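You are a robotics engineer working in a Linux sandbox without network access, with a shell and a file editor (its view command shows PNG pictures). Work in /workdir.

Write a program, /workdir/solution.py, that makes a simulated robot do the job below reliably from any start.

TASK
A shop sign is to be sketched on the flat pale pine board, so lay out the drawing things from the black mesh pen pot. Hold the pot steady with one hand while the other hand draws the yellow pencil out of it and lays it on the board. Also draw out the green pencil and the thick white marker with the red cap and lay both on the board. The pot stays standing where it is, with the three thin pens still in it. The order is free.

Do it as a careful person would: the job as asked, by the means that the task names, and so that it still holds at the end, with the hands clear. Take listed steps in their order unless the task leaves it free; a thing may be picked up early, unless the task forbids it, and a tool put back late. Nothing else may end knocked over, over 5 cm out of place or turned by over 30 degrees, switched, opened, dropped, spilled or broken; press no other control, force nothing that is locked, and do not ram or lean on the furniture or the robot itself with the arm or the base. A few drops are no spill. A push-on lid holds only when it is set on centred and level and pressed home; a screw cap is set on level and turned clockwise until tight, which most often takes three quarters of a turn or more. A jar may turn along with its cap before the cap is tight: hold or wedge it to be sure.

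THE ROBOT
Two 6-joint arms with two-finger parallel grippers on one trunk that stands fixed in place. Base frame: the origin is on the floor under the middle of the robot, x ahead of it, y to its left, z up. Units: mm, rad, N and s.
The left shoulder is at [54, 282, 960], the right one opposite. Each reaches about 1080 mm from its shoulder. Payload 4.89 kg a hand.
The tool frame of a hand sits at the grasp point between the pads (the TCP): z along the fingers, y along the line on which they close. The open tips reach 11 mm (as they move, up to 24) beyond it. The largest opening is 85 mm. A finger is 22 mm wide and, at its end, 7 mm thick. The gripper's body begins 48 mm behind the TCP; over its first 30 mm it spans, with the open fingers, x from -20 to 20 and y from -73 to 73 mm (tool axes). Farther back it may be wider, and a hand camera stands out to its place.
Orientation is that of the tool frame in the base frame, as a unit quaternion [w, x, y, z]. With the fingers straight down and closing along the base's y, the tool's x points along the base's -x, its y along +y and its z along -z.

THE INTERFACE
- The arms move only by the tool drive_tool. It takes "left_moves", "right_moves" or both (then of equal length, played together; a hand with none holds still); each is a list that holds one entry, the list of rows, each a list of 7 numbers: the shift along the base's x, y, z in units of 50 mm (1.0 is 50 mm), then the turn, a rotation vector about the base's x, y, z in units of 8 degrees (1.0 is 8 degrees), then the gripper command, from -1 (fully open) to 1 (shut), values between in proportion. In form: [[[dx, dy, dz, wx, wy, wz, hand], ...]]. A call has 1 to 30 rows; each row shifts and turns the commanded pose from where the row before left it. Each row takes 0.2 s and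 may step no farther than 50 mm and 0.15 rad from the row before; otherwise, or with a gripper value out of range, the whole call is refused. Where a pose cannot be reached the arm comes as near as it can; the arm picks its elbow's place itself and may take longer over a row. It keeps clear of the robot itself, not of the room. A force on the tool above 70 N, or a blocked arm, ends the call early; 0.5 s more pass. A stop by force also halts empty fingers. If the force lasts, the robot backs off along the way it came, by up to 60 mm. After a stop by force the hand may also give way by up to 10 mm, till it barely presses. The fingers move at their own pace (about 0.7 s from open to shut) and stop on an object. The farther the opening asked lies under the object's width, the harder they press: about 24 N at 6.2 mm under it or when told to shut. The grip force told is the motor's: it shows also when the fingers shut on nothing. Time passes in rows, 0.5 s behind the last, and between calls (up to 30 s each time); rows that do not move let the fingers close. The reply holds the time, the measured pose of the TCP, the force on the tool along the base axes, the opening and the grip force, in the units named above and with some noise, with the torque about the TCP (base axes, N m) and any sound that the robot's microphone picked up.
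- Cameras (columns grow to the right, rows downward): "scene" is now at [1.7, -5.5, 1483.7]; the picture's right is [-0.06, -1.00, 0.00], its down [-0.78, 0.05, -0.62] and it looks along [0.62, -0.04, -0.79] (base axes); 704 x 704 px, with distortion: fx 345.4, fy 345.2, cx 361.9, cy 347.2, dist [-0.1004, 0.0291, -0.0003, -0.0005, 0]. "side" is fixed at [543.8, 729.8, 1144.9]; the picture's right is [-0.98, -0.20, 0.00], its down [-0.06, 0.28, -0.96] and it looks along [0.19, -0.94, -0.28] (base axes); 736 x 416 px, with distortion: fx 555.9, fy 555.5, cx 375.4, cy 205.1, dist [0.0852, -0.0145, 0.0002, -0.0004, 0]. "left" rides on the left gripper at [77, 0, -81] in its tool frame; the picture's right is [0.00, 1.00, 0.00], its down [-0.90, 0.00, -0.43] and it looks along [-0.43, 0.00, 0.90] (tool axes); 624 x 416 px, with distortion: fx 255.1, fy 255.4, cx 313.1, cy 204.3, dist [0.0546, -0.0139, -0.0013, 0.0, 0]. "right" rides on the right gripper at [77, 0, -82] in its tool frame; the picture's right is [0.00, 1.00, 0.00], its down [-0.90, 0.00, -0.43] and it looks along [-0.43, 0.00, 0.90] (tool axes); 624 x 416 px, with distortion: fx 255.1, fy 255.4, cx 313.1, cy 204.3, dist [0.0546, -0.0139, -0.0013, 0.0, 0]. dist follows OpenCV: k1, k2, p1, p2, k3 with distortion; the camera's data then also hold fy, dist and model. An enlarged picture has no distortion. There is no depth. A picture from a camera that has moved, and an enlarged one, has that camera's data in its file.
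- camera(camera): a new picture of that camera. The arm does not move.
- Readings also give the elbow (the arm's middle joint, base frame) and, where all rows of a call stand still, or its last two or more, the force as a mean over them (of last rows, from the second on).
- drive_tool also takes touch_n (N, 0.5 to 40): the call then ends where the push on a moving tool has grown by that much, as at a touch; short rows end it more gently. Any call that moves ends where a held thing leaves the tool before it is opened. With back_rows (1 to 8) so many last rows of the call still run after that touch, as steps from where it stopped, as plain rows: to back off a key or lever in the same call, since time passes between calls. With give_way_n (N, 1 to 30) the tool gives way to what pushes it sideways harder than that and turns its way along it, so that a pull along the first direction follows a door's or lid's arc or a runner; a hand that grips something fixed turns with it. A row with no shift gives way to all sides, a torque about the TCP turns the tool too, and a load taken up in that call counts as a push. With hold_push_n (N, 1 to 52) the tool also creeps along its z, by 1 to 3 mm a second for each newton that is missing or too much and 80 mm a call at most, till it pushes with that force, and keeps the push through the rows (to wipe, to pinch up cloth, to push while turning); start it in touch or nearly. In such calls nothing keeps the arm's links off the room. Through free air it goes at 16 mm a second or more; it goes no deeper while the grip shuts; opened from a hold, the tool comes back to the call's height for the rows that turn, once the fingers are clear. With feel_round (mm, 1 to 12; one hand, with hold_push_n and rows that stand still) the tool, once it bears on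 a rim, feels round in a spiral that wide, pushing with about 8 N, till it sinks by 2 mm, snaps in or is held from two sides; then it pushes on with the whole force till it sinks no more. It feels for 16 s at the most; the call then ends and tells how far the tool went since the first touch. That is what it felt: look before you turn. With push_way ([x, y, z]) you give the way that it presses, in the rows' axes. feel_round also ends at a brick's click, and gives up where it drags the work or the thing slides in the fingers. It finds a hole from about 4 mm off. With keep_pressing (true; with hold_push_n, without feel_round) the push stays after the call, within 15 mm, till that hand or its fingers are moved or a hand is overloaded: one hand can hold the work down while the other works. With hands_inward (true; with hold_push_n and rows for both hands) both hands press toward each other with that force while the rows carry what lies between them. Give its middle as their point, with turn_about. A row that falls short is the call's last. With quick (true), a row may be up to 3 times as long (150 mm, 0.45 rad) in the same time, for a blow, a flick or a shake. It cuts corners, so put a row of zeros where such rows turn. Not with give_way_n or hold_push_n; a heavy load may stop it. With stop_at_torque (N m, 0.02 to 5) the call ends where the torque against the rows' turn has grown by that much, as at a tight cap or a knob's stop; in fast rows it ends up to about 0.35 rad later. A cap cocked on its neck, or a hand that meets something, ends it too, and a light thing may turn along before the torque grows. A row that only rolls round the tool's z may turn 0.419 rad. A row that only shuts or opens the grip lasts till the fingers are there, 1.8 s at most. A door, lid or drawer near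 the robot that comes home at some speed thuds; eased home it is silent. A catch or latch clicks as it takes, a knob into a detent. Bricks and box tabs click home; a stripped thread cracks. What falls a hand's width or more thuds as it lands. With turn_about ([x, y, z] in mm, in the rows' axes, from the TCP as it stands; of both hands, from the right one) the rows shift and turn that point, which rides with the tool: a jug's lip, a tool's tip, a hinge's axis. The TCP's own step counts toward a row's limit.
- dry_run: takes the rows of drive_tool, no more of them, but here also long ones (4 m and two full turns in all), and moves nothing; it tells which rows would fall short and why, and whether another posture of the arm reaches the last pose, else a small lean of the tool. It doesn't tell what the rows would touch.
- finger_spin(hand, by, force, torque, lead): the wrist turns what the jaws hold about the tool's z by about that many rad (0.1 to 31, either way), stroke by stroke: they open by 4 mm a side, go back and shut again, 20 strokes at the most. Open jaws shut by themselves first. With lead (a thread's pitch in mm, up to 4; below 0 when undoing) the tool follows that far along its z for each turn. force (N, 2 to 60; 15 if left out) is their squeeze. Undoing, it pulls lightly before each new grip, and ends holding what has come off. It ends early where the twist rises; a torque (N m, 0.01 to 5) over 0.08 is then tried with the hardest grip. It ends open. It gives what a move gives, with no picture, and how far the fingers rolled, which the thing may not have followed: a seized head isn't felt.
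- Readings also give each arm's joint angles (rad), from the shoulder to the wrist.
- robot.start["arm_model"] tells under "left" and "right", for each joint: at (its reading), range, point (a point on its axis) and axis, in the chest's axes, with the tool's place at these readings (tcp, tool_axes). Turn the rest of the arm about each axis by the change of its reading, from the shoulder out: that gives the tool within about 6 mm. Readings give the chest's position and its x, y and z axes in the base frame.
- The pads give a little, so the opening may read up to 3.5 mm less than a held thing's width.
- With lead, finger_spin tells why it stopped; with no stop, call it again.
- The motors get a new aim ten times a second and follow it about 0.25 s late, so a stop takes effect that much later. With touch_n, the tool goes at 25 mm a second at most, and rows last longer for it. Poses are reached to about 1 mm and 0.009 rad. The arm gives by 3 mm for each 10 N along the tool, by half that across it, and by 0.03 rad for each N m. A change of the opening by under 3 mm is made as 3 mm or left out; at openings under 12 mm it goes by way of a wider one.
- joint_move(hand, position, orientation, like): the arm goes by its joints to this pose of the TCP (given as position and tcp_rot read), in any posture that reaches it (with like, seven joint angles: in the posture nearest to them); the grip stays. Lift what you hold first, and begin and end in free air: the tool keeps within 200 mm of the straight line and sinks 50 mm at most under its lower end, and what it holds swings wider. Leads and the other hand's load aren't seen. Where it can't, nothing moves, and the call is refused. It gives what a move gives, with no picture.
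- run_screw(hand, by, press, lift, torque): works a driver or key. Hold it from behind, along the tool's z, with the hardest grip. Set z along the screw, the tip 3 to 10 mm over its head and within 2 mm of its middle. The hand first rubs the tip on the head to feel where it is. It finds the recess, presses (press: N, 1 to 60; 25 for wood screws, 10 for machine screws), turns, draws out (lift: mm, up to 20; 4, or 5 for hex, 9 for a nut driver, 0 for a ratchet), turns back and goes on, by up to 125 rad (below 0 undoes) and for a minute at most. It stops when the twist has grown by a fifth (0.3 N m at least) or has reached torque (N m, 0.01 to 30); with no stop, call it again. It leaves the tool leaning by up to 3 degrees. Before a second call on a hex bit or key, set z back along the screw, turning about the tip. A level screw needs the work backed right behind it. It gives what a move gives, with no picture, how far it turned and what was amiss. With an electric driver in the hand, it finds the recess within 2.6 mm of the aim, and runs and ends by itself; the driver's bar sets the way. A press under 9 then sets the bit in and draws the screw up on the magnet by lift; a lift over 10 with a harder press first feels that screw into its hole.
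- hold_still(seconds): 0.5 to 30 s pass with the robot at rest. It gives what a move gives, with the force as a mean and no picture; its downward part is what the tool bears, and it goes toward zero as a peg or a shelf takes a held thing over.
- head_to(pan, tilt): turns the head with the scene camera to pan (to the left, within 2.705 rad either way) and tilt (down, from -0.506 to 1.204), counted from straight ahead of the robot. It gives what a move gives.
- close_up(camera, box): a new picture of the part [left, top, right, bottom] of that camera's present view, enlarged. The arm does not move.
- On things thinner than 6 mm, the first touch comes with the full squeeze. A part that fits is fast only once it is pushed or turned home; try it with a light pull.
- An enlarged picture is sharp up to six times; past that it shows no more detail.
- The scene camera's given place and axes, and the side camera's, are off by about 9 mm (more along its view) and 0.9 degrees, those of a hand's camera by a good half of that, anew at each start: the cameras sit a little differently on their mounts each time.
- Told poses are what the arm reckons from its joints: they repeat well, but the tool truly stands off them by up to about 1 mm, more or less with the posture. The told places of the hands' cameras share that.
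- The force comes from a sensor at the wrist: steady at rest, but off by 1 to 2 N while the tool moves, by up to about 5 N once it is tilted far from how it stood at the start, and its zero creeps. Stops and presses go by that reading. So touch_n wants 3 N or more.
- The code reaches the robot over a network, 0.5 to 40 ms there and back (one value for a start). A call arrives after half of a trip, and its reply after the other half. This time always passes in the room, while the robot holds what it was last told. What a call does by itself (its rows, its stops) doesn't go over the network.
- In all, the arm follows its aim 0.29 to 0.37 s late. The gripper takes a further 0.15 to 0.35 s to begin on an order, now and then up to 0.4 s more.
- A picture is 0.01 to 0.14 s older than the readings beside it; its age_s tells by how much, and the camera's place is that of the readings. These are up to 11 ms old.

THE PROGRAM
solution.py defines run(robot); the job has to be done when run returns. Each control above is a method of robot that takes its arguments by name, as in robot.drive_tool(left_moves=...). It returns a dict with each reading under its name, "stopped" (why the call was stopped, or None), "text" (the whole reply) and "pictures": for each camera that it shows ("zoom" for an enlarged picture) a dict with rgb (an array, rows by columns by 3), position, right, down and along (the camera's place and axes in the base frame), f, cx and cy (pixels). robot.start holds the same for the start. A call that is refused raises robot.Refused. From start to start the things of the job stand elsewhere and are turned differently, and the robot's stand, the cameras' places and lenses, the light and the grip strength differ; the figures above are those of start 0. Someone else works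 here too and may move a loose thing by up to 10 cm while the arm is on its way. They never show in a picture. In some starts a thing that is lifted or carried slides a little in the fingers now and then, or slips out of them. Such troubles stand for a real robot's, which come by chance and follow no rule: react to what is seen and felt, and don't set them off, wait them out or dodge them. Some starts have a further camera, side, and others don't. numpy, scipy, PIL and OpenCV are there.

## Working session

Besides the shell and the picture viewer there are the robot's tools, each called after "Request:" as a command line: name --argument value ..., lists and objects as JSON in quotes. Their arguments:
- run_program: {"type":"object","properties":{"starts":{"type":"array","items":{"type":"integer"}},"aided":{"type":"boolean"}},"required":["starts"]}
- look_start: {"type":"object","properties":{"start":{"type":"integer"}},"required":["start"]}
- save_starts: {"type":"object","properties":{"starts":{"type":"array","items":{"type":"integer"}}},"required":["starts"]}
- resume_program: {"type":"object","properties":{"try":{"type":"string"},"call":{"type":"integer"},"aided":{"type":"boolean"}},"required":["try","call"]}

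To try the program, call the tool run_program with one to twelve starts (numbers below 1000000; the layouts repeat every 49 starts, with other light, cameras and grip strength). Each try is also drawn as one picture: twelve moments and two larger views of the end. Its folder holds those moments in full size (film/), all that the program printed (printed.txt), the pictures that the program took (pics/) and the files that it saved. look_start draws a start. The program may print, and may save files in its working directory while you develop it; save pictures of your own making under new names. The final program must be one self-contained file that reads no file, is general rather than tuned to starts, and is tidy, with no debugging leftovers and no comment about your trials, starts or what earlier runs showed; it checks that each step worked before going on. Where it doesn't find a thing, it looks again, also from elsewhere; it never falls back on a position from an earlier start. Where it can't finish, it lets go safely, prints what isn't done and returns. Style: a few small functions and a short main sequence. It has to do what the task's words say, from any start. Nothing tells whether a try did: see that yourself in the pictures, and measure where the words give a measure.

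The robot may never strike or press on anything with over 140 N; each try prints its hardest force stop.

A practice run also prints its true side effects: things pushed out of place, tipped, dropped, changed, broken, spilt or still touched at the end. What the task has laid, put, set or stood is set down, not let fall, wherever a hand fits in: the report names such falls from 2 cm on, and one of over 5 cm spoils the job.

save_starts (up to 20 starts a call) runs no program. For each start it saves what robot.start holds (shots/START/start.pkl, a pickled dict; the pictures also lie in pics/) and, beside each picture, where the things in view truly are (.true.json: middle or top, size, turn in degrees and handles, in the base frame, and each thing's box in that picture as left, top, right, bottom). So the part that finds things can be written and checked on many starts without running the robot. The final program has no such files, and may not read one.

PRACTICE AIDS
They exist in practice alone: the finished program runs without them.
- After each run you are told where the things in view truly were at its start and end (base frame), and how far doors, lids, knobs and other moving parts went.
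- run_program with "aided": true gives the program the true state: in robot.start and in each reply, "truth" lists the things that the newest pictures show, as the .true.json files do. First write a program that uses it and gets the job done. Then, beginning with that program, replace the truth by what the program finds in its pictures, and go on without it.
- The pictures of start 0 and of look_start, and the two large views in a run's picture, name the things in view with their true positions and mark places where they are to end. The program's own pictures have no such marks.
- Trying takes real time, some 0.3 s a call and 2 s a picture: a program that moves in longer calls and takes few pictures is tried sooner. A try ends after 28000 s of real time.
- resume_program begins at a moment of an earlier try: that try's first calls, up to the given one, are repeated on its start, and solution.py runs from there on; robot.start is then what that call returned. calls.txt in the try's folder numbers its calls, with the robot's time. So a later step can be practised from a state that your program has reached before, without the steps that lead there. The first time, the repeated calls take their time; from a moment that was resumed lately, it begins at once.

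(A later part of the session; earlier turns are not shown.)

```bash
cd /workdir && ls && wc -l master.py solution.py && cat master.py | sed -n 1,400p
```

```text
a0.txt
a1.txt
build.py
cache.pkl
debug.py
master.py
mk4.npy
old
pics
runs
shots
solution.py
src
start0
t_37.py
t_43.py
t_acc.py
t_all.py
t_bd.py
t_bd2.py
t_cache.py
t_cal.py
t_dbg.py
t_end.py
t_fit.py
t_fp.py
t_fp2.py
t_fp3.py
t_geo.py
t_h2.py
t_hold.py
t_k.py
t_lean.py
t_lean2.py
t_lean3.py
t_list.py
t_list2.py
t_log.py
t_map.py
t_mk.py
t_mk2.py
t_mk3.py
t_mk4.py
t_mk5.py
t_mt.py
t_ov.py
t_pen.py
t_ph.py
t_plan.py
t_pr.py
t_pres.py
t_sc.py
t_sheet.py
t_st.py
t_top.py
t_tp.py
t_v.py
t_wall.py
t_why.py
truth.py
  1055 master.py
  1077 solution.py
  2132 total
"""Lay the two pencils and the marker from the pen pot on the pine board.

The program looks, plans one transfer, carries it out and looks again, until all three lie on the board.
Lengths are in mm in the base frame. A thing is a straight stick, given by its ends: foot (point or cap), then top.
"""
from collections import namedtuple
from dataclasses import dataclass, field, replace
from itertools import product

import cv2
import numpy as np
from scipy import ndimage
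from scipy.spatial import distance
from scipy.spatial.transform import Rotation

Pose = namedtuple("Pose", "p R")
Grasp = namedtuple("Grasp", "hand pose opening lift worth")
Kind = namedtuple("Kind", "length radius grips bands")

UP = np.array([0.0, 0.0, 1.0])
TABLE_Z, TABLE_DEPTH, WALL_GAP = 735.0, 350.0, 20.0
POT_RADIUS, POT_HEIGHT, POT_FLOOR = 40.0, 98.0, 3.0
BOARD_SIZE = np.array([260.0, 200.0, 20.0])
RIM_Z, BOARD_Z = TABLE_Z + POT_HEIGHT, TABLE_Z + BOARD_SIZE[2]

# grips: depths under the top at which to grasp; bands: colour, from and to (from the foot), weight.
ERASER, CLICKER = ("pink", 165, 170, 4), ("metal", 135, 141, 3)
KINDS = {"green pencil": Kind(172, 4.0, (22, 30, 38), [("green", 25, 148, 14), ERASER]),
         "yellow pencil": Kind(172, 4.0, (22, 30, 38), [("yellow", 25, 148, 14), ERASER]),
         "marker": Kind(135, 9.0, (6, 9, 12, 19), [("red", 8, 42, 4), ("white", 56, 120, 10), ("red", 130, 134, 8)]),
         "red pen": Kind(142, 5.0, (), [("red", 60, 128, 12), CLICKER]),
         "blue pen": Kind(142, 5.0, (), [("blue", 55, 128, 12), CLICKER]),
         "black pen": Kind(142, 5.0, (), [("black", 104, 128, 8), ("black", 50, 90, 3), CLICKER])}
WANTED = ("green pencil", "yellow pencil", "marker")

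# The right arm's measures; the left arm is its mirror image.
MIRROR = {"right": np.array([1.0, 1.0, 1.0]), "left": np.array([1.0, -1.0, 1.0])}
ARM_BASE = np.array([60.0, -420.0, 960.0])
UPPER, FORE, OFFSET, WRIST, TOOL = 425.0, 392.0, 134.0, 100.0, 242.0
LIMITS = np.array([[-1.2, -1.2, 0.16, 0.3, 0.3, -2.98], [1.6, 1.9, 2.75, 4.5, 2.4, 2.98]])
PARK, LOOKOUT = np.array([450.0, -460.0, 1050.0]), np.array([520.0, -130.0, 1180.0])
CAMERA, CAMERA_TILT = np.array([77.0, 0.0, -81.0]), 25.5
NEAR_BOX, WIDE_BOX, AHEAD_BOX = [155, 100, 471, 310], [78, 52, 546, 364], [78, 0, 546, 312]
OPEN, STANDOFF, HOLD_STANDOFF, ABOVE = 85.0, 60.0, 85.0, 150.0
FAINT_FIT, PLAIN_FIT, LYING_FIT = 0.1, 0.2, 0.14
MOST_ROUNDS, MOST_FAILURES = 20, 5


class Failed(Exception):
    """A step did not work, so the room has to be looked at afresh."""


class Slipped(Failed):
    """A thing has left the fingers; that casts no doubt on what was seen or planned."""


@dataclass
class Room:
    """What is known of the table. The board is (x, y, heading).

    keep_out widens the pot while it is known roughly. Where no ordinary grasp is left, leeway lets the fingers
    brush that far past loose things and grip that much nearer their tips."""
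    back: float = None
    pot: np.ndarray = None
    board: np.ndarray = None
    easel: np.ndarray = None
    keep_out: float = 0.0
    leeway: float = 0.0
    things: dict = field(default_factory=dict)
    arms: dict = field(default_factory=dict)
    tried: list = field(default_factory=list)

    def without(self, name):
        return replace(self, things={other: ends for other, ends in self.things.items() if other != name})

    def in_pot(self, name):
        ends = self.things.get(name)
        return ends is not None and ends[1, 2] > RIM_Z

    def on_board(self, name):
        return name in self.things and not self.in_pot(name) and overhang(self.board, self.things[name]).max() < -3


# Geometry and the arm

def unit(v):
    return v / np.linalg.norm(v, axis=-1, keepdims=True)


def dot(a, b):
    return np.sum(a * b, axis=-1)


def level(heading):
    return np.stack([np.cos(heading), np.sin(heading), 0 * heading], -1)


def grid(*axes):
    return np.stack(np.meshgrid(*axes, indexing="ij"), -1).reshape(-1, len(axes))


def frame(first, second):
    second = unit(second - dot(second, first)[..., None] * first)
    return np.stack(np.broadcast_arrays(first, second, np.cross(first, second)), -1)


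def tool_axes(heading, pitch):
    """The tool's axes with the fingers pointing along heading and down by pitch (degrees), closing level."""
    heading, pitch = np.broadcast_arrays(np.radians(heading), np.radians(pitch))
    z = level(heading) * np.cos(pitch)[..., None] - UP * np.sin(pitch)[..., None]
    y = level(heading + np.pi / 2)
    return np.stack([np.cross(y, z), y, z], -1)


def moved(pose, shift=0.0, ahead=0.0):
    return Pose(pose.p + shift + ahead * pose.R[..., 2], pose.R)


def to_base(pose, points):
    return pose.p[..., None, :] + points @ np.swapaxes(pose.R, -1, -2)


def to_tool(pose, points):
    return (points - pose.p) @ pose.R


def parked(hand):
    return Pose(PARK * MIRROR[hand], tool_axes(0, 90))


def line_distance(points, ends):
    way = ends[1] - ends[0]
    share = np.clip((points - ends[0]) @ way / (way @ way), 0, 1)
    return np.linalg.norm(points - ends[0] - share[..., None] * way, axis=-1)


def board_axes(heading):
    return np.stack([level(heading), level(heading + np.pi / 2)], -2)


def overhang(board, points):
    """How far points lie beyond the board's ends and sides; negative inside."""
    return np.abs((points[..., :2] - board[:2]) @ board_axes(board[2])[:, :2].T) - BOARD_SIZE[:2] / 2


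def joints_for(hand, pose, slack=0.0):
    """Joint angles for tool poses, elbow up; NaN where out of reach."""
    m = MIRROR[hand]
    x, z = pose.R[..., 0] * m, pose.R[..., 2] * m
    c = pose.p * m - TOOL * z - ARM_BASE
    with np.errstate(invalid="ignore"):
        q1 = np.arctan2(c[..., 1], c[..., 0]) - np.arcsin(OFFSET / np.hypot(c[..., 0], c[..., 1]))
        e, n = level(q1), level(q1 + np.pi / 2)
        tip = np.arctan2(dot(z, e), -z[..., 2])
        r, h = dot(c, e) - WRIST * np.cos(tip), c[..., 2] - WRIST * np.sin(tip)
        bend = (r * r + h * h - UPPER ** 2 - FORE ** 2) / (2 * UPPER * FORE)
        q3 = np.arccos(np.minimum(bend, 1))
        q2 = np.arctan2(r, h) - np.arctan2(FORE * np.sin(q3), UPPER + FORE * np.cos(q3))
        x0 = -np.cos(tip)[..., None] * e - np.sin(tip)[..., None] * UP
        q6 = np.arctan2(dot(x, np.cross(z, x0)), dot(x, x0))
        q = np.stack([q1, q2, q3, q2 + q3 + tip, np.arccos(dot(z, n)), q6], -1)
    return np.where(np.all((q > LIMITS[0] - slack) & (q < LIMITS[1] + slack), -1, keepdims=True), q, np.nan)


def pose_at(hand, q):
    """The tool's pose at these joint angles, and the chain of points from the elbow to the gripper."""
    q1, q2, q3, q4, q5, q6 = np.moveaxis(q[..., None], -2, 0)
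    e, n, m = level(q1[..., 0]), level(q1[..., 0] + np.pi / 2), MIRROR[hand]
    ray = lambda angle: np.sin(angle) * e + np.cos(angle) * UP
    across = ray(q2 + q3 - q4 + np.pi / 2)
    z = np.cos(q5) * n + np.sin(q5) * ray(q2 + q3 - q4 + np.pi)
    x = -np.cos(q6) * across - np.sin(q6) * np.cross(z, across)
    elbow = ARM_BASE + UPPER * ray(q2)
    wrist = elbow + FORE * ray(q2 + q3)
    centre = wrist + OFFSET * n + WRIST * across
    chain = np.stack([elbow + 138 * n, elbow, wrist, wrist + OFFSET * n, centre, centre + 110 * z], -2)
    return Pose((centre + TOOL * z) * m, np.stack([x * m, np.cross(z * m, x * m), z * m], -1)), chain * m


def joint_path(hand, start, goal, count):
    return pose_at(hand, np.linspace(joints_for(hand, start, slack=0.3), joints_for(hand, goal), count))[0]


def tip_reach(opening):
    """How far the fingertips reach beyond the TCP."""
    return np.sqrt(57.0 ** 2 - (opening / 2 - 5.7) ** 2) - 32.7


def pad_depth(R, opening):
    """How far the lowest corner of the pads lies under the TCP."""
    corners = grid([-8.0, 8.0], [-opening / 2 - 6.5, opening / 2 + 6.5], [tip_reach(opening) - 3])
    return (-R[..., 2, :] @ corners.T).max(-1) + 3


def gripper_balls(opening):
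    """The gripper and its camera as balls (x, y, z, radius) in the tool frame."""
    side, tip = opening / 2, tip_reach(opening)
    link = np.linspace([side + 22, tip - 47], [54 + side / 5, -64 - side / 2], 4)
    knuckle = np.linspace([side + 7, tip - 45], [12, -72], 3)
    half = [(x, side + 3.5, tip - z, 3.5) for x in (-7.5, 0, 7.5) for z in (3.5, 10, 17, 25, 33)]
    half += [(0, side + 6, tip - z, 7) for z in (12, 22, 32)]
    half += [(x, y, z, 9) for x in (-7, 7) for y, z in link] + [(x, y, z, 8) for x in (-10, 10) for y, z in knuckle]
    half += [(0, 10, -63, 15), (0, 22, -82, 21), (-47, 6, -92, 13), (-19, 12, -115, 17), (19, 12, -115, 17)]
    body = [(0, 0, -135, 41), (0, 0, -170, 41), (-45, 0, -110, 19), (82, 0, -100, 21), (55, 0, -117, 11)]
    return np.vstack([half, np.multiply(half, [1, -1, 1, 1]), body])


def arm_balls(hand, pose, opening, held=None, slack=0.0):
    """Centres and radii of balls that cover forearm, wrist, gripper and what it holds."""
    chain = pose_at(hand, joints_for(hand, pose, slack))[1]
    spots = [(0, 0, 64), *[(1, t, 64) for t in np.linspace(0, 0.8, 5)], (2, 0, 74), (2, 0.6, 48), (2, 1.1, 48),
             (3, 0.5, 48), (3, 1.1, 48), (4, -0.15, 48), (4, 0.3, 43)]
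    arm = np.stack([chain[..., i, :] * (1 - t) + chain[..., i + 1, :] * t for i, t, _ in spots], -2)
    tool = gripper_balls(opening)
    if held is not None:
        tool = np.vstack([tool, np.c_[np.linspace(*held, 12), np.full(12, 9.0)]])
    return np.concatenate([arm, to_base(pose, tool[:, :3])], -2), np.r_[[r for _, _, r in spots], tool[:, 3]]


# Finding things in pictures: models are laid over the picture and shifted until they fit best

def project(view, points):
    d = points - view["position"]
    depth = np.maximum(d @ view["along"], 1.0)
    x, y = d @ view["right"] / depth, d @ view["down"] / depth
    k1, k2 = view.get("dist", (0, 0))[:2]
    r2 = np.minimum(x * x + y * y, 3.0)
    scale = view["f"] * (1 + k1 * r2 + k2 * r2 * r2)
    return view["cx"] + x * scale, view["cy"] + y * scale


def sample(view, image, points, beyond=0.0):
    return ndimage.map_coordinates(image, project(view, points)[::-1], order=1, cval=beyond)


def pixels(view, size, near):
    return size * view["f"] / np.linalg.norm(near - view["position"])


def blur(view, image, size, near):
    return cv2.GaussianBlur(image.astype(np.float32), (0, 0), max(pixels(view, size, near), 0.5))


def light(view):
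    return np.log(view["rgb"].max(-1) + 25.0)


def contrast(view, image, edge, step):
    """How much the image rises across edge points in the direction of step, from -1 to 1."""
    rise = sample(view, image, edge + step, np.nan) - sample(view, image, edge - step, np.nan)
    return np.nan_to_num(np.tanh(1.5 * rise))


def refine(score, start, spread, rounds=10, count=150):
    """Climb from start to the nearby best of score; returns the place and its score."""
    random, best = np.random.default_rng(0), np.array(start, float)
    for step in range(rounds):
        tries = best + random.normal(size=(count, len(best))) * spread * 0.75 ** step
        best = tries[np.argsort(score(tries))[-count // 15:]].mean(0)
    return best, score(best[None])[0]


def mount_error(views):
    """Shift and roll of a hand's camera on its mount, from where the open fingertips appear."""
    outline = np.array([((x, 42.5, 11), (0, -0.6, 0.8)) for x in np.linspace(-6, 6, 7)]
                       + [((-11, 42.5, z), (-0.5, -0.85, 0)) for z in np.linspace(-8, 6, 7)]
                       + [((10, y, 10), (0.8, 0, 0.6)) for y in np.linspace(43.2, 47, 5)])
    edge, out = np.concatenate([outline, outline * [1, -1, 1]]).transpose(1, 0, 2)
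    images = [blur(view, light(view), 0.4, view["tool"].p) for view in views]

    def score(errors, gap=0.6):
        seen = edge - errors[:, None, :3] - np.cross(errors[:, None, 3:] * [-0.55, 0, 0.83], edge - [0, 0, 11])
        return np.mean([contrast(view, image, to_base(view["tool"], seen), gap * out @ view["tool"].R.T)
                        for view, image in zip(views, images)], axis=(0, 2))
    across, along = np.arange(-17, 17.1, 1.4), np.arange(-36, 36.1, 3.0)
    tries = grid(across, across, along) @ np.c_[frame(unit(11 * UP - CAMERA), np.array([0, 1, 0])).T[::-1], np.zeros(3)]
    return refine(score, tries[np.argmax(score(tries, 1.2))], np.array([1.2, 0.7, 1.2, 0.008]))[0]


def corrected(view, error):
    p, R = view["tool"]
    turn, pivot = Rotation.from_rotvec(R @ (error[3] * np.array([-0.55, 0, 0.83]))), p + 11 * R[:, 2]
    axes = {key: turn.apply(view[key]) for key in ("right", "down", "along")}
    return dict(view, position=pivot + turn.apply(view["position"] - pivot) + R @ error[:3], **axes)


def find_back_edge(views, near):
    """The x beyond near at which the table's top gives way to the dark wall."""
    tries = np.arange(near[0], 1300.0)
    edge = grid(tries, near[1] + np.arange(-300, 301, 15.0), [TABLE_Z]).reshape(len(tries), -1, 3)
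    fall = sum(contrast(view, blur(view, np.log(view["rgb"][..., 1] + 25.0), 1.5, near), edge, [-6, 0, 0]).mean(-1)
               for view in views)
    return tries[np.argmax(ndimage.gaussian_filter1d(fall, 3))]


def pot_score(view, near, gap):
    """A function that tells how well pots at given places fit the dark foot and rim in a view from above."""
    image = blur(view, light(view), gap / 2, near)
    foot, rim = np.radians(np.arange(-90, 91, 10)), np.radians(np.arange(70, 291, 12.2))
    heights = np.r_[1.0 + 3 * np.sin(foot) ** 4, POT_HEIGHT - 2.5 * np.sin(rim) ** 2]

    def score(places):
        ray = unit(view["position"] - places - 45 * UP)[:, None]
        out = level(np.arctan2(ray[..., 1], ray[..., 0]) + np.r_[foot, rim])
        edge = places[:, None] + POT_RADIUS * out + heights[:, None] * UP
        return contrast(view, image, edge, gap * unit(np.cross(np.cross(UP, out), ray))).mean(-1)
    return score


def spot_pot(view, middle):
    tries = middle + grid(np.arange(-175, 176, 4.0), np.arange(-500, 501, 4.0), [0.0])
    scores = pot_score(view, middle, 4)(tries)
    return tries[np.argmax(scores)], scores.max()


def find_pot(views, near):
    """The pot's place, its worst fit in any view, and the views shifted so that they agree on it."""
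    tries = near + grid(np.arange(-75, 76, 2.5), np.arange(-55, 56, 2.5), [0.0])
    pot = tries[np.argmax(sum(pot_score(view, near, 2.5)(tries) for view in views))]
    planes = np.array([[view["right"], view["down"]] for view in views])
    shifts, fits = zip(*[refine(lambda shift, score=pot_score(view, pot, 1.0): score(pot + shift @ plane), (0, 0), 2.5)
                         for view, plane in zip(views, planes)])
    trust = np.array([1.0, 0.3])
    mean = np.linalg.lstsq(np.vstack(planes * trust[:, None])[:, :2], np.hstack(shifts * trust), rcond=None)[0]
    views = [dict(view, position=view["position"] + (plane[:, :2] @ mean - shift) @ plane)
             for view, plane, shift in zip(views, planes, shifts)]
    return pot + np.r_[mean, 0], min(fits), views


def pot_again(view, pot, side):
    """The pot's place shifted along side to where a near view shows its flanks, and the fit."""
    image, ray = blur(view, light(view), 0.5, pot), view["position"] - pot
    turn, height = grid([-1, 1], np.linspace(3, POT_HEIGHT - 2, 24)).T
    out = level(np.arctan2(ray[1], ray[0]) + turn * np.arccos(POT_RADIUS / np.hypot(*ray[:2])))
    tries = pot + np.arange(-7, 7.1, 0.25)[:, None] * unit(side * [1, 1, 0])
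    fits = contrast(view, image, tries[:, None] + (POT_RADIUS - 1.5) * out + height[:, None] * UP, 2.2 * out)
    fits = np.sort(fits.reshape(len(tries), 2, -1).mean(-1)) @ [0.75, 0.25]
    return tries[np.argmax(fits)], fits.max()


def board_edges(view, near, gap):
    """A function that tells, for boards at given places, how well the view shows each of their four pale sides."""
    near = np.r_[near[:2], BOARD_Z]
    pale = cv2.blur(np.log(view["rgb"] + 20.0) @ [-2, 2, 2], (3, 3))
    image = blur(view, ndimage.grey_opening(pale, 2 * round(pixels(view, 12, near)) + 1), gap / 2, near)
    outs = np.repeat([[1, 0], [-1, 0], [0, 1], [0, -1]], 8, axis=0)
    edges = (outs + np.tile(np.linspace(-0.85, 0.85, 8), 4)[:, None] * outs[:, ::-1]) * BOARD_SIZE[:2] / 2

    def fits(places):
        axes = board_axes(places[:, 2])
        out, top = outs @ axes, np.insert(places[:, None, :2], 2, BOARD_Z, axis=2) + edges @ axes
        facing = dot(view["position"] - top, out)[..., None] > 0
        return contrast(view, image, top - facing * BOARD_SIZE[2] * UP, -gap * out).reshape(-1, 4, 8).mean(-1)
    return fits


def find_board(view, near, span):
    def score(gap):
        fits = board_edges(view, near, gap)
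        return lambda places: np.sort(fits(places)) @ [0.625, 0.125, 0.125, 0.125]
    tries = grid(*[np.arange(c - s, c + s, 14.0) for c, s in zip(near, span)], np.radians(np.arange(0, 180, 10)))
    fine = score(6)
    return max((refine(fine, start, np.array([7, 7, 0.06])) for start in tries[np.argsort(-score(14)(tries))[:8]]),
               key=lambda found: found[1])


def board_in_place(view, board):
    """How well an end and a side of the board, seen past the shut fingers, fit its known place."""
    fits = board_edges(dict(view, rgb=view["rgb"][:270]), board, 6)
    return fits(board + grid(*[np.arange(-9, 9.1, 3)] * 2, [-0.04, 0, 0.04])).reshape(-1, 2, 2).max(-1).min(-1).max()


def colour_map(view, colour):
    """How much of the colour each pixel has, from 0 to 1."""
    r, g, b = np.moveaxis(cv2.GaussianBlur(view["rgb"].astype(np.float32), (0, 0), 0.7), -1, 0)
    most, least = np.max([r, g, b], 0), np.min([r, g, b], 0)
    tests = {"green": [((g - np.maximum(r, b)) / (g + 20), 0.0, 0.2)],
             "blue": [((b - np.maximum(r, g)) / (b + 20), 0.08, 0.3)],
             "yellow": [((np.minimum(r, g) - b) / (most + 20), 0.3, 0.55)],
             "red": [((r - g - b) / (r + 120), 0.1, 0.45)],
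             "pink": [(g / (r + 1), 0.42, 0.52), (g / (r + 1), 0.85, 0.75), (b / (g + 1), 0.68, 0.8), (r, 60, 110)],
             "white": [(least / (most + 1), 0.55, 0.8), (least, 45, 80)],
             "black": [(most, 70, 35)],
             "metal": [(g, 50, 130)]}
    return np.prod([np.clip((value - none) / (full - none), 0, 1) for value, none, full in tests[colour]], 0)


def ridge_map(view, colour, radius, near):
    """Where the view has a stripe of the colour about as wide as a stick of this radius."""
    shown, radius = colour_map(view, colour), 1.8 if colour == "metal" else radius
    inner, outer = [cv2.blur(shown, (2 * round(pixels(view, k * radius, near)) + 1,) * 2) for k in (1.05, 3)]
    return blur(view, np.maximum(inner - outer, 0) / 0.65, 0.7, near)


def band_points(ends, band):
    return ends[..., :1, :] + np.linspace(*band[1:])[:, None] * unit(ends[..., 1:, :] - ends[..., :1, :])


def stick_score(views, radius, bands, near):
    """A function that tells how well sticks with given ends lie on the stripes of their colours."""
```

```bash
cd /workdir && sed -n 400,730p master.py
```

```text
    """A function that tells how well sticks with given ends lie on the stripes of their colours."""
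    maps = [(view, ridge_map(view, band[0], radius, near), band) for view in views for band in bands]
    return lambda ends: np.concatenate([sample(view, ridge, band_points(ends, band))
                                        for view, ridge, band in maps], -1).mean(-1)


def find_standing(views, kind, pot):
    """The ends of a thing that stands in the pot, and how plainly its body shows there."""
    score = stick_score(views, kind.radius, kind.bands, pot + POT_HEIGHT * UP)
    line = lambda xy: pot + np.insert(xy.reshape(-1, 2, 2), 2, [POT_FLOOR, POT_HEIGHT], axis=2)
    beyond = lambda xy: np.maximum(np.linalg.norm(xy.reshape(-1, 2, 2), axis=-1) + kind.radius - 37, 0).sum(-1)
    fit = lambda xy: score(line(xy)) - 0.02 * beyond(xy)
    disc = lambda step: [xy for xy in grid(*[np.arange(-36, 37, step)] * 2) if np.hypot(*xy) < 38 - kind.radius]
    tries = np.array([[*a, *b] for a in disc(9.0) for b in disc(3.0)])
    foot, at_rim = line(refine(fit, tries[np.argmax(fit(tries))], np.array([4, 4, 1.5, 1.5]))[0])[0]
    ends = np.array([foot, foot + kind.length * unit(at_rim - foot)])
    return ends, stick_score(views, kind.radius, [max(kind.bands, key=lambda band: band[3])], at_rim)(ends)


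def resting(board, kind, places):
    """The ends of things that lie on the board or the table with their middles and headings at places."""
    line = places[:, None] + np.c_[[-0.5, 0, 0.5]] * kind.length * level(places[:, 2])[:, None]
    on = overhang(board, line).max(-1) < 0
    line[..., 2] = np.where(on | on[:, 1:2], BOARD_Z, TABLE_Z) + kind.radius
    return line[:, ::2]


def find_lying(view, name, room, near, span):
    """The ends of a thing that lies on the table within span of near, not on another, and how well they fit."""
    kind, near, front = KINDS[name], np.r_[near[:2], BOARD_Z], room.back - TABLE_DEPTH
    colour, first, last, _ = kind.bands[0]
    maps = [ridge_map(view, colour, kind.radius, near)]
    maps += [1 / 3 + 2 / 3 * blur(view, colour_map(view, band[0]), 1.5, near) for band in kind.bands[1:]]

    def fit(places):
        ends = resting(room.board, kind, places)
        fits = [sample(view, shown, band_points(ends, band)).mean(-1) for band, shown in zip(kind.bands, maps)]
        fits += [line_distance(places * [1, 1, 0], other * [1, 1, 0]) > 8 for other in room.without(name).things.values()]
        return np.prod(fits, 0) * (places[:, 0] > front + 8)
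    spots = grid(np.arange(front - 10, room.back + 10, 2.0), near[1] + np.arange(-span, span, 2.0), [0.0])
    shown = sample(view, maps[0], resting(room.board, kind, spots).mean(1)) * (np.abs(spots[:, 0] - near[0]) < span)
    spots, headings = spots[np.argsort(-shown)[:2400:2]], np.radians(np.arange(0, 360, 4))
    tries = (spots[:, None] + (kind.length - first - last) / 2 * level(headings) + headings[:, None] * UP).reshape(-1, 3)
    best, value = refine(fit, tries[np.argmax(fit(tries))], np.array([4, 4, 0.04]))
    return resting(room.board, kind, best[None])[0], value


def find_again(view, kind, ends, side, hidden):
    """The thing's ends shifted along side to where a near view shows it beyond its hidden length, and the fit."""
    bands = [(colour, max(first, hidden), last, weight) for colour, first, last, weight in kind.bands if last > hidden]
    score = stick_score([view], kind.radius, bands, ends[1])
    fit = lambda shifts: score(ends + shifts[..., None] * side)
    tries = grid(*[np.arange(-9, 9.1, 1.0)] * 2)
    best, value = refine(fit, tries[np.argmax(fit(tries))], np.ones(2), rounds=5)
    return ends + best[:, None] * side, value


# Planning

def outside(*gaps):
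    """Distance from a block, given how far a point lies beyond each of its faces."""
    gaps = np.stack(np.broadcast_arrays(*gaps))
    return np.linalg.norm(np.maximum(gaps, 0), axis=0) + np.minimum(gaps.max(0), 0)


def clearance(room, hand, pose, opening, held=None, slack=0.0):
    """For each pose, the least gap to table, wall, trunk, board, easel, pot, things and other arm; -1000 out of reach."""
    centres, radii = arm_balls(hand, pose, opening, held, slack)
    x, y, z = np.moveaxis(centres, -1, 0)
    from_easel = np.hypot(x - room.easel[0], np.maximum(y - room.easel[1], 0))
    gaps = [outside(room.back - TABLE_DEPTH - x, z - TABLE_Z),
            room.back + WALL_GAP - x - np.clip(z - 1080, 0, 70),
            outside(x - 240, z - 960),
            outside(*np.moveaxis(overhang(room.board, centres), -1, 0), z - BOARD_Z),
            outside(from_easel - 200 + 0.35 * (z - TABLE_Z), z - 1150)]
    if room.pot is not None:
        gaps.append(outside(np.hypot(x - room.pot[0], y - room.pot[1]) - POT_RADIUS, z - RIM_Z) - room.keep_out)
    for name, (foot, top) in room.things.items():
        gaps.append(line_distance(centres, [foot, top - 3 * unit(top - foot)]) - KINDS[name].radius + room.leeway)
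    for other in room.arms.keys() - {hand}:
        others, sizes = room.arms[other]
        gaps.append((distance.cdist(np.nan_to_num(centres).reshape(-1, 3), others) - sizes - 6).min(-1).reshape(x.shape))
    return np.nan_to_num((np.min(gaps, 0) - radii).min(-1), nan=-1000)


def route(room, hand, start, goal, opening, held=None):
    """The stops of a roomy way from start to goal that keeps what is held over the table, or None if all touch something."""
    vias = [[[], [moved(pose, max(1030 - pose.p[2], 50) * UP)], [moved(pose, [-120, 0, 70])]] for pose in (start, goal)]
    ways = [[start, *vias[0][i], *middle, *vias[1][j], goal] for middle in ([], [parked(hand)])
            for i, j in sorted(grid(range(3), range(3)), key=lambda pair: sum(pair ** 2))]
    at_ends = min(clearance(room, hand, pose, opening, held, slack=0.3) for pose in (start, goal))
    gaps = []
    for way in ways:
        paths = [joint_path(hand, a, b, 24) for a, b in zip(way, way[1:])]
        gaps.append(min(clearance(room, hand, path, opening, held, slack=0.3).min() for path in paths))
        if held is not None:
            over_table = min(to_base(path, held).mean(1)[:, 0].min() for path in paths) - room.back + TABLE_DEPTH
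            gaps[-1] = min(gaps[-1], 12 + max(over_table, 0) / 6)
        if gaps[-1] > min(at_ends - 1, 25):
            break
    return ways[np.argmax(gaps)][1:] if max(gaps) > max(min(at_ends - 3, 2), -500) else None


def view_pose(room, hand, target, heading, elevation, away, opening, held):
    """The free pose nearest to the wanted one from which the hand's camera faces the target, or None."""
    turn, lower, farther = grid(np.arange(-60, 61, 5.0), [0, 8, 16, 24], [0, 40, 80]).T
    R = tool_axes(heading + turn, elevation - lower + CAMERA_TILT)
    p = target - (away + farther)[:, None] * tool_axes(heading + turn, elevation - lower)[..., 2] - R @ CAMERA
    cost = np.abs(turn) + lower + farther / 8 + 1000 * (clearance(room, hand, Pose(p, R), opening, held) < 22)
    return Pose(p[np.argmin(cost)], R[np.argmin(cost)]) if cost.min() < 1000 else None


def standing_grasps(room, name):
    """Slanting grasps near the top of a thing in the pot: poses, opening, the lift that frees it, and their worth.

    The shallowest ones use only the fingertips, which pays where a neighbour stands close."""
    (foot, top), kind = room.things[name], KINDS[name]
    heading, pitch, depth = grid(np.arange(-110, 111, 20 / kind.radius), np.arange(14, 63, 4.0), kind.grips).T
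    axis, z = unit(top - foot), tool_axes(heading, pitch)[..., 2]
    y, shallow = unit(np.cross(axis, z)), np.maximum(12 - depth, 0)
    behind = np.minimum(15 + shallow / 2 + room.leeway, 19)
    pose = Pose(top - depth[:, None] * axis - behind[:, None] * z, np.stack([np.cross(y, z), y, z], -1))
    rise = max([RIM_Z] + [ends[1, 2] for ends in room.without(name).things.values()]) + 22 - foot[2]
    slant = axis / axis[2] - UP
    lift = rise * (UP + slant * (1 - 0.16 / max(np.linalg.norm(slant), 0.16)))
    worth = 0.08 * depth - 0.3 * shallow - 0.04 * np.abs(np.degrees(np.arcsin(-z @ axis)) - 35)
    return pose, min(2 * kind.radius + 13, 28.0), lift, worth


def lying_grasps(room, name):
    """The same for grasps from above on a lying thing. Rolled far round a thin one, the fingers would close over it."""
    (foot, top), kind = room.things[name], KINDS[name]
    rolls = np.linspace(-1, 1, 5) * kind.radius * (1.5 + 0.4 * min(room.leeway, 4))
    way, share, lean, roll = grid([-1, 1], np.linspace(0.15, 0.85, 7), np.arange(-36, 37, 12.0), rolls).T
    axis, at = unit(top - foot), foot + share[:, None] * (top - foot)
    R = tool_axes(np.degrees(np.arctan2(way * axis[1], way * axis[0])), 90 + lean)
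    R = Rotation.from_rotvec(np.radians(roll)[:, None] * axis).as_matrix() @ R
    floor = np.where(overhang(room.board, at).max(-1) < 12, BOARD_Z, TABLE_Z)
    height = np.maximum(floor + 0.5, at[:, 2] - 10) + pad_depth(R, 2 * kind.radius + 4)
    pose = Pose(at + R[..., 2] * ((height - at[:, 2]) / R[:, 2, 2])[:, None], R)
    return pose, 2 * kind.radius + 16, 80 * UP, -0.05 * np.abs(lean) - 0.2 * np.abs(roll) - 8 * np.abs(share - 0.5)


def grasps(room, hand, name):
    """Grasps on the thing that are in reach and touch nothing else, the best first."""
    pose, opening, lift, worth = (standing_grasps if room.in_pot(name) else lying_grasps)(room, name)
    last = pose if room.in_pot(name) else moved(pose, 6 * UP)
    stages = [(moved(last, ahead=-back), opening) for back in (0, 10, 20, 32, 45, STANDOFF)]
    stages += [(last, 2 * KINDS[name].radius - 3), (moved(pose, lift), opening)]
    bend = joints_for(hand, pose)[:, 2]
    gap = np.where(np.isnan(bend), -1000, 12.0)
    for (p, R), width in stages:
        free = gap > -2
        gap[free] = np.minimum(gap[free], clearance(room.without(name), hand, Pose(p[free], R[free]), width))
    worth = worth + 2.5 * np.minimum(gap, 5) + 0.3 * gap + 4 * np.minimum(bend, 0.6)
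    worth -= 6 * sum(np.exp(-8 * np.sum((pose.R - R) ** 2, (1, 2))) for R in room.tried)
    return [Grasp(hand, Pose(pose.p[i], pose.R[i]), opening, lift, worth[i]) for i in np.argsort(-worth) if gap[i] > -2]


def lay_poses(room, hand, name, held):
    """Poses that lay the held thing along the board, foot first and clear of what lies there, the best first."""
    radius, top, rest = KINDS[name].radius, unit(held[1] - held[0]), room.without(name)
    way, skew, across, roll = grid([0, 180], [0, -8, 8, -16, 16], np.arange(-56, 57, 14.0), [0, -12, 12, -24, 24]).T
    flat = level(room.board[2] + np.radians(way + skew))
    sideways = np.cross(UP, flat) * np.cos(np.radians(roll))[:, None] + UP * np.sin(np.radians(roll))[:, None]
    R = frame(unit(flat + 0.055 * UP), sideways) @ frame(top, np.array([0, -np.sign(top[0]), 0])).T
    p = np.r_[room.board[:2], 0] + across[:, None] * board_axes(room.board[2])[1] - R @ held.mean(0)
    p[:, 2] = BOARD_Z + np.maximum(pad_depth(R, 2 * radius + 12) + 1.5, radius - (R[:, 2] @ held.T).min(-1))
    ends = to_base(Pose(p, R), held)
    spacing = np.min([np.full(len(p), 45.0)] + [line_distance(np.linspace(ends[:, 0], ends[:, 1], 9), other).min(0)
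                                                for other in rest.things.values()], 0)
    gap = np.min([clearance(rest, hand, Pose(p + up * UP, R), 2 * radius + 12) for up in (10, 70, ABOVE)], 0)
    fit = (gap > 8) & (spacing > 24) & (overhang(room.board, ends).max((-1, -2)) < -20)
    slot = 0 if name == "marker" else 56
    cost = np.abs(np.abs(across) - slot) / 4 + (np.abs(skew) + np.abs(roll) - spacing) / 2 - np.minimum(gap, 11)
    return [Pose(p[i], R[i]) for i in np.argsort(cost) if fit[i]]


def plan_lay(room, hand, name, start, held):
    """The best lay pose to which there is a way from start, or None."""
    for pose in lay_poses(room, hand, name, held)[:24:3]:
        if route(room.without(name), hand, start, moved(pose, ABOVE * UP), 2 * KINDS[name].radius, held):
            return pose


def plan_grasp(room, hands, name):
    """The best grasp by one of these hands with which the thing can also be laid, or None."""
    for grasp in sorted((g for hand in hands for g in grasps(room, hand, name)[:120:3]), key=lambda g: -g.worth):
        start, top = moved(grasp.pose, ahead=-STANDOFF), moved(grasp.pose, grasp.lift)
        if (plan_lay(room, grasp.hand, name, top, to_tool(grasp.pose, room.things[name]))
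                and route(room, grasp.hand, parked(grasp.hand), start, grasp.opening)):
            return grasp


def plan_hold(room, name):
    """The left hand's grip round the pot and the best grasp that it leaves the right hand, or None for both."""
    options = []
    for heading, pitch in grid(np.arange(-90, 21, 10.0), [15, 20, 26]):
        hold = Pose(room.pot + (110 - 1.77 * pitch) * UP - 5 * level(np.radians(heading)), tool_axes(heading, pitch))
        way_in = [moved(hold, ahead=-back) for back in np.linspace(0, HOLD_STANDOFF, 5)]
        gap = min(clearance(replace(room, pot=None), "left", pose, OPEN) for pose in way_in)
        busy = replace(room, arms={"left": arm_balls("left", hold, 2 * POT_RADIUS)})
        for grasp in grasps(busy, "right", name)[:1] if gap > 2 else []:
            options.append((grasp.worth + min(gap, 7) - abs(heading + 50) / 30 - abs(pitch - 20) / 10, way_in, busy))
    for _, way_in, busy in sorted(options, key=lambda option: -option[0])[:12]:
        if route(room, "left", parked("left"), way_in[-1], OPEN) and (grasp := plan_grasp(busy, ["right"], name)):
            return way_in[0], grasp
    return None, None


def carried(pose, ends, new_ends):
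    """The pose that brings a thing gripped at ends to new_ends with the least turn."""
    turn = Rotation.align_vectors(new_ends[1] - new_ends[0], ends[1] - ends[0])[0].as_matrix()
    return Pose(new_ends[0] + turn @ (pose.p - ends[0]), turn @ pose.R)


def lean_gap(room, grasp, ends, places):
    """The least clearance while the grasp moves a thing from ends through places, lets go and backs off."""
    poses = [carried(grasp.pose, ends, place) for place in places]
    poses += [moved(poses[-1], ahead=-back) for back in (10, 20, 40, STANDOFF)]
    path = Pose(*map(np.array, zip(*poses)))
    return min(clearance(room, grasp.hand, path, opening).min() for opening in (grasp.opening, 0.0))


def plan_lean(room, name):
    """A grasp by the left hand and the places through which it leans the thing, inside the pot, toward the right arm.

    It is left either nearly upright or with its foot against the far wall, for between these it would topple."""
    ends, kind, rest, options = room.things[name], KINDS[name], room.without(name), []
    toward = np.arctan2(*(ARM_BASE - room.pot)[1::-1])
    upright = room.pot + np.outer([0, kind.length], UP) + POT_FLOOR * UP
    for turn, foot_out in grid(np.radians(np.arange(-60, 61, 5.0)), [20, -32]):
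        out = level(toward + turn)
        foot = upright[0] + foot_out * out
        leaning = foot + np.outer([0, kind.length], unit(room.pot + (36 - kind.radius) * out + POT_HEIGHT * UP - foot))
        spacing = min([16.0] + [line_distance(np.linspace(*leaning, 30), other).min() for other in rest.things.values()])
        for grasp in grasps(replace(room, things={**room.things, name: leaning}), "right", name)[:1]:
            options.append((grasp.worth + spacing + foot_out / 20, leaning))
    found = grasps(room, "left", name)[:300:3]
    for _, leaning in sorted(options, key=lambda option: -option[0])[:10] if found else []:
        places = np.concatenate([np.linspace(ends, upright, 3), np.linspace(upright, leaning, 5)[1:]]) + 25 * UP
        places = [*places, leaning + 12 * UP, leaning]
        gaps = [min(lean_gap(rest, grasp, ends, places), 9) for grasp in found]
        if max(gaps) > 4:
            return found[np.argmax(gaps)], places
    return None, None


# Moving

class Job:
    """The robot with its last readings, and all that has been learnt and done so far."""

    def __init__(self, robot):
        self.robot, self.state, self.room = robot, robot.start, Room()
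        self.opening, self.held = dict.fromkeys(MIRROR, OPEN), dict.fromkeys(MIRROR)
        self.finger_views, self.mount, self.head_shift = {hand: [] for hand in MIRROR}, {}, np.zeros(3)
        self.laid, self.failures = set(), 0

    def pose(self, hand):
        turn = Rotation.from_quat(np.roll(self.state[hand + "_tcp_rot"], -1))
        return Pose(np.array(self.state[hand + "_position"]), turn.as_matrix())

    def gap(self, hand):
        return self.state[hand + "_finger_gap"]

    def to_do(self):
        return [name for name in WANTED if not (name in self.laid and self.room.on_board(name))]

    def doubts(self, fit, least):
        """Whether a check's fit is too poor; the bar sinks when a fresh look has only led back to it."""
        return fit < least - 0.15 * self.failures


def drive(job, hand, steps, **guards):
    """Play the steps with one hand; returns why it was stopped, if it was."""
    rows = np.c_[np.vstack([steps, np.zeros(6)]), np.full(len(steps) + 1, 1 - 2 * job.opening[hand] / OPEN)]
    for first in range(0, len(rows), 30):
        job.state = job.robot.drive_tool(**{hand + "_moves": [rows[first:first + 30].tolist()]}, **guards)
        if job.state["stopped"]:
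            note(job, "STOP", hand, job.state["stopped"][:90])  #D
            break
    job.room.arms[hand] = arm_balls(hand, job.pose(hand), job.opening[hand], slack=1.0)
    if job.held[hand] is not None and (job.gap(hand) < 3 or "left the tool" in (job.state["stopped"] or "")):
        job.held[hand] = None
        raise Slipped(f"the thing slipped out of the {hand} hand")
    return job.state["stopped"]


def steps_along(path):
    turns = Rotation.from_matrix(path.R[1:] @ np.swapaxes(path.R[:-1], 1, 2)).as_rotvec()
    return np.c_[np.diff(path.p, axis=0) / 50, turns / np.radians(8)]


def expect_at(job, hand, goal):
    if np.linalg.norm(job.pose(hand).p - goal.p) > 5:
        note(job, "short", job.pose(hand).p - goal.p, job.state["text"][:200])  #D
        raise Failed(f"the {hand} hand did not get where it was sent")


def swing(job, hand, goal):
    """Move the hand by evenly turning joints."""
    start = job.pose(hand)
    count = 40 * np.linalg.norm(steps_along(joint_path(hand, start, goal, 41)).reshape(-1, 3), axis=1).max() / 0.85
    drive(job, hand, steps_along(joint_path(hand, start, goal, int(count) + 2)))
    expect_at(job, hand, goal)


def glide(job, hand, goal, pace=20.0, **guards):
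    """Move the hand in a straight line, by at most pace mm a row."""
    whole = steps_along(Pose(*map(np.array, zip(job.pose(hand), goal))))
    count = int(max(np.linalg.norm(whole[0, :3]) * 50 / pace, np.linalg.norm(whole[0, 3:]) * 2)) + 1
    return drive(job, hand, np.repeat(whole / count, count, 0), **guards)


def travel(job, room, hand, goal):
    stops = route(room, hand, job.pose(hand), goal, job.opening[hand], job.held[hand])
    if stops is None:
        raise Failed(f"the {hand} arm has no free way")
    for stop in stops:
        swing(job, hand, stop)


def set_fingers(job, hand, opening):
    job.opening[hand], job.held[hand] = opening, None
    drive(job, hand, np.zeros((4, 6)))


def park(job, room, hand):
    travel(job, room, hand, parked(hand))
    if job.opening[hand] < OPEN:
```

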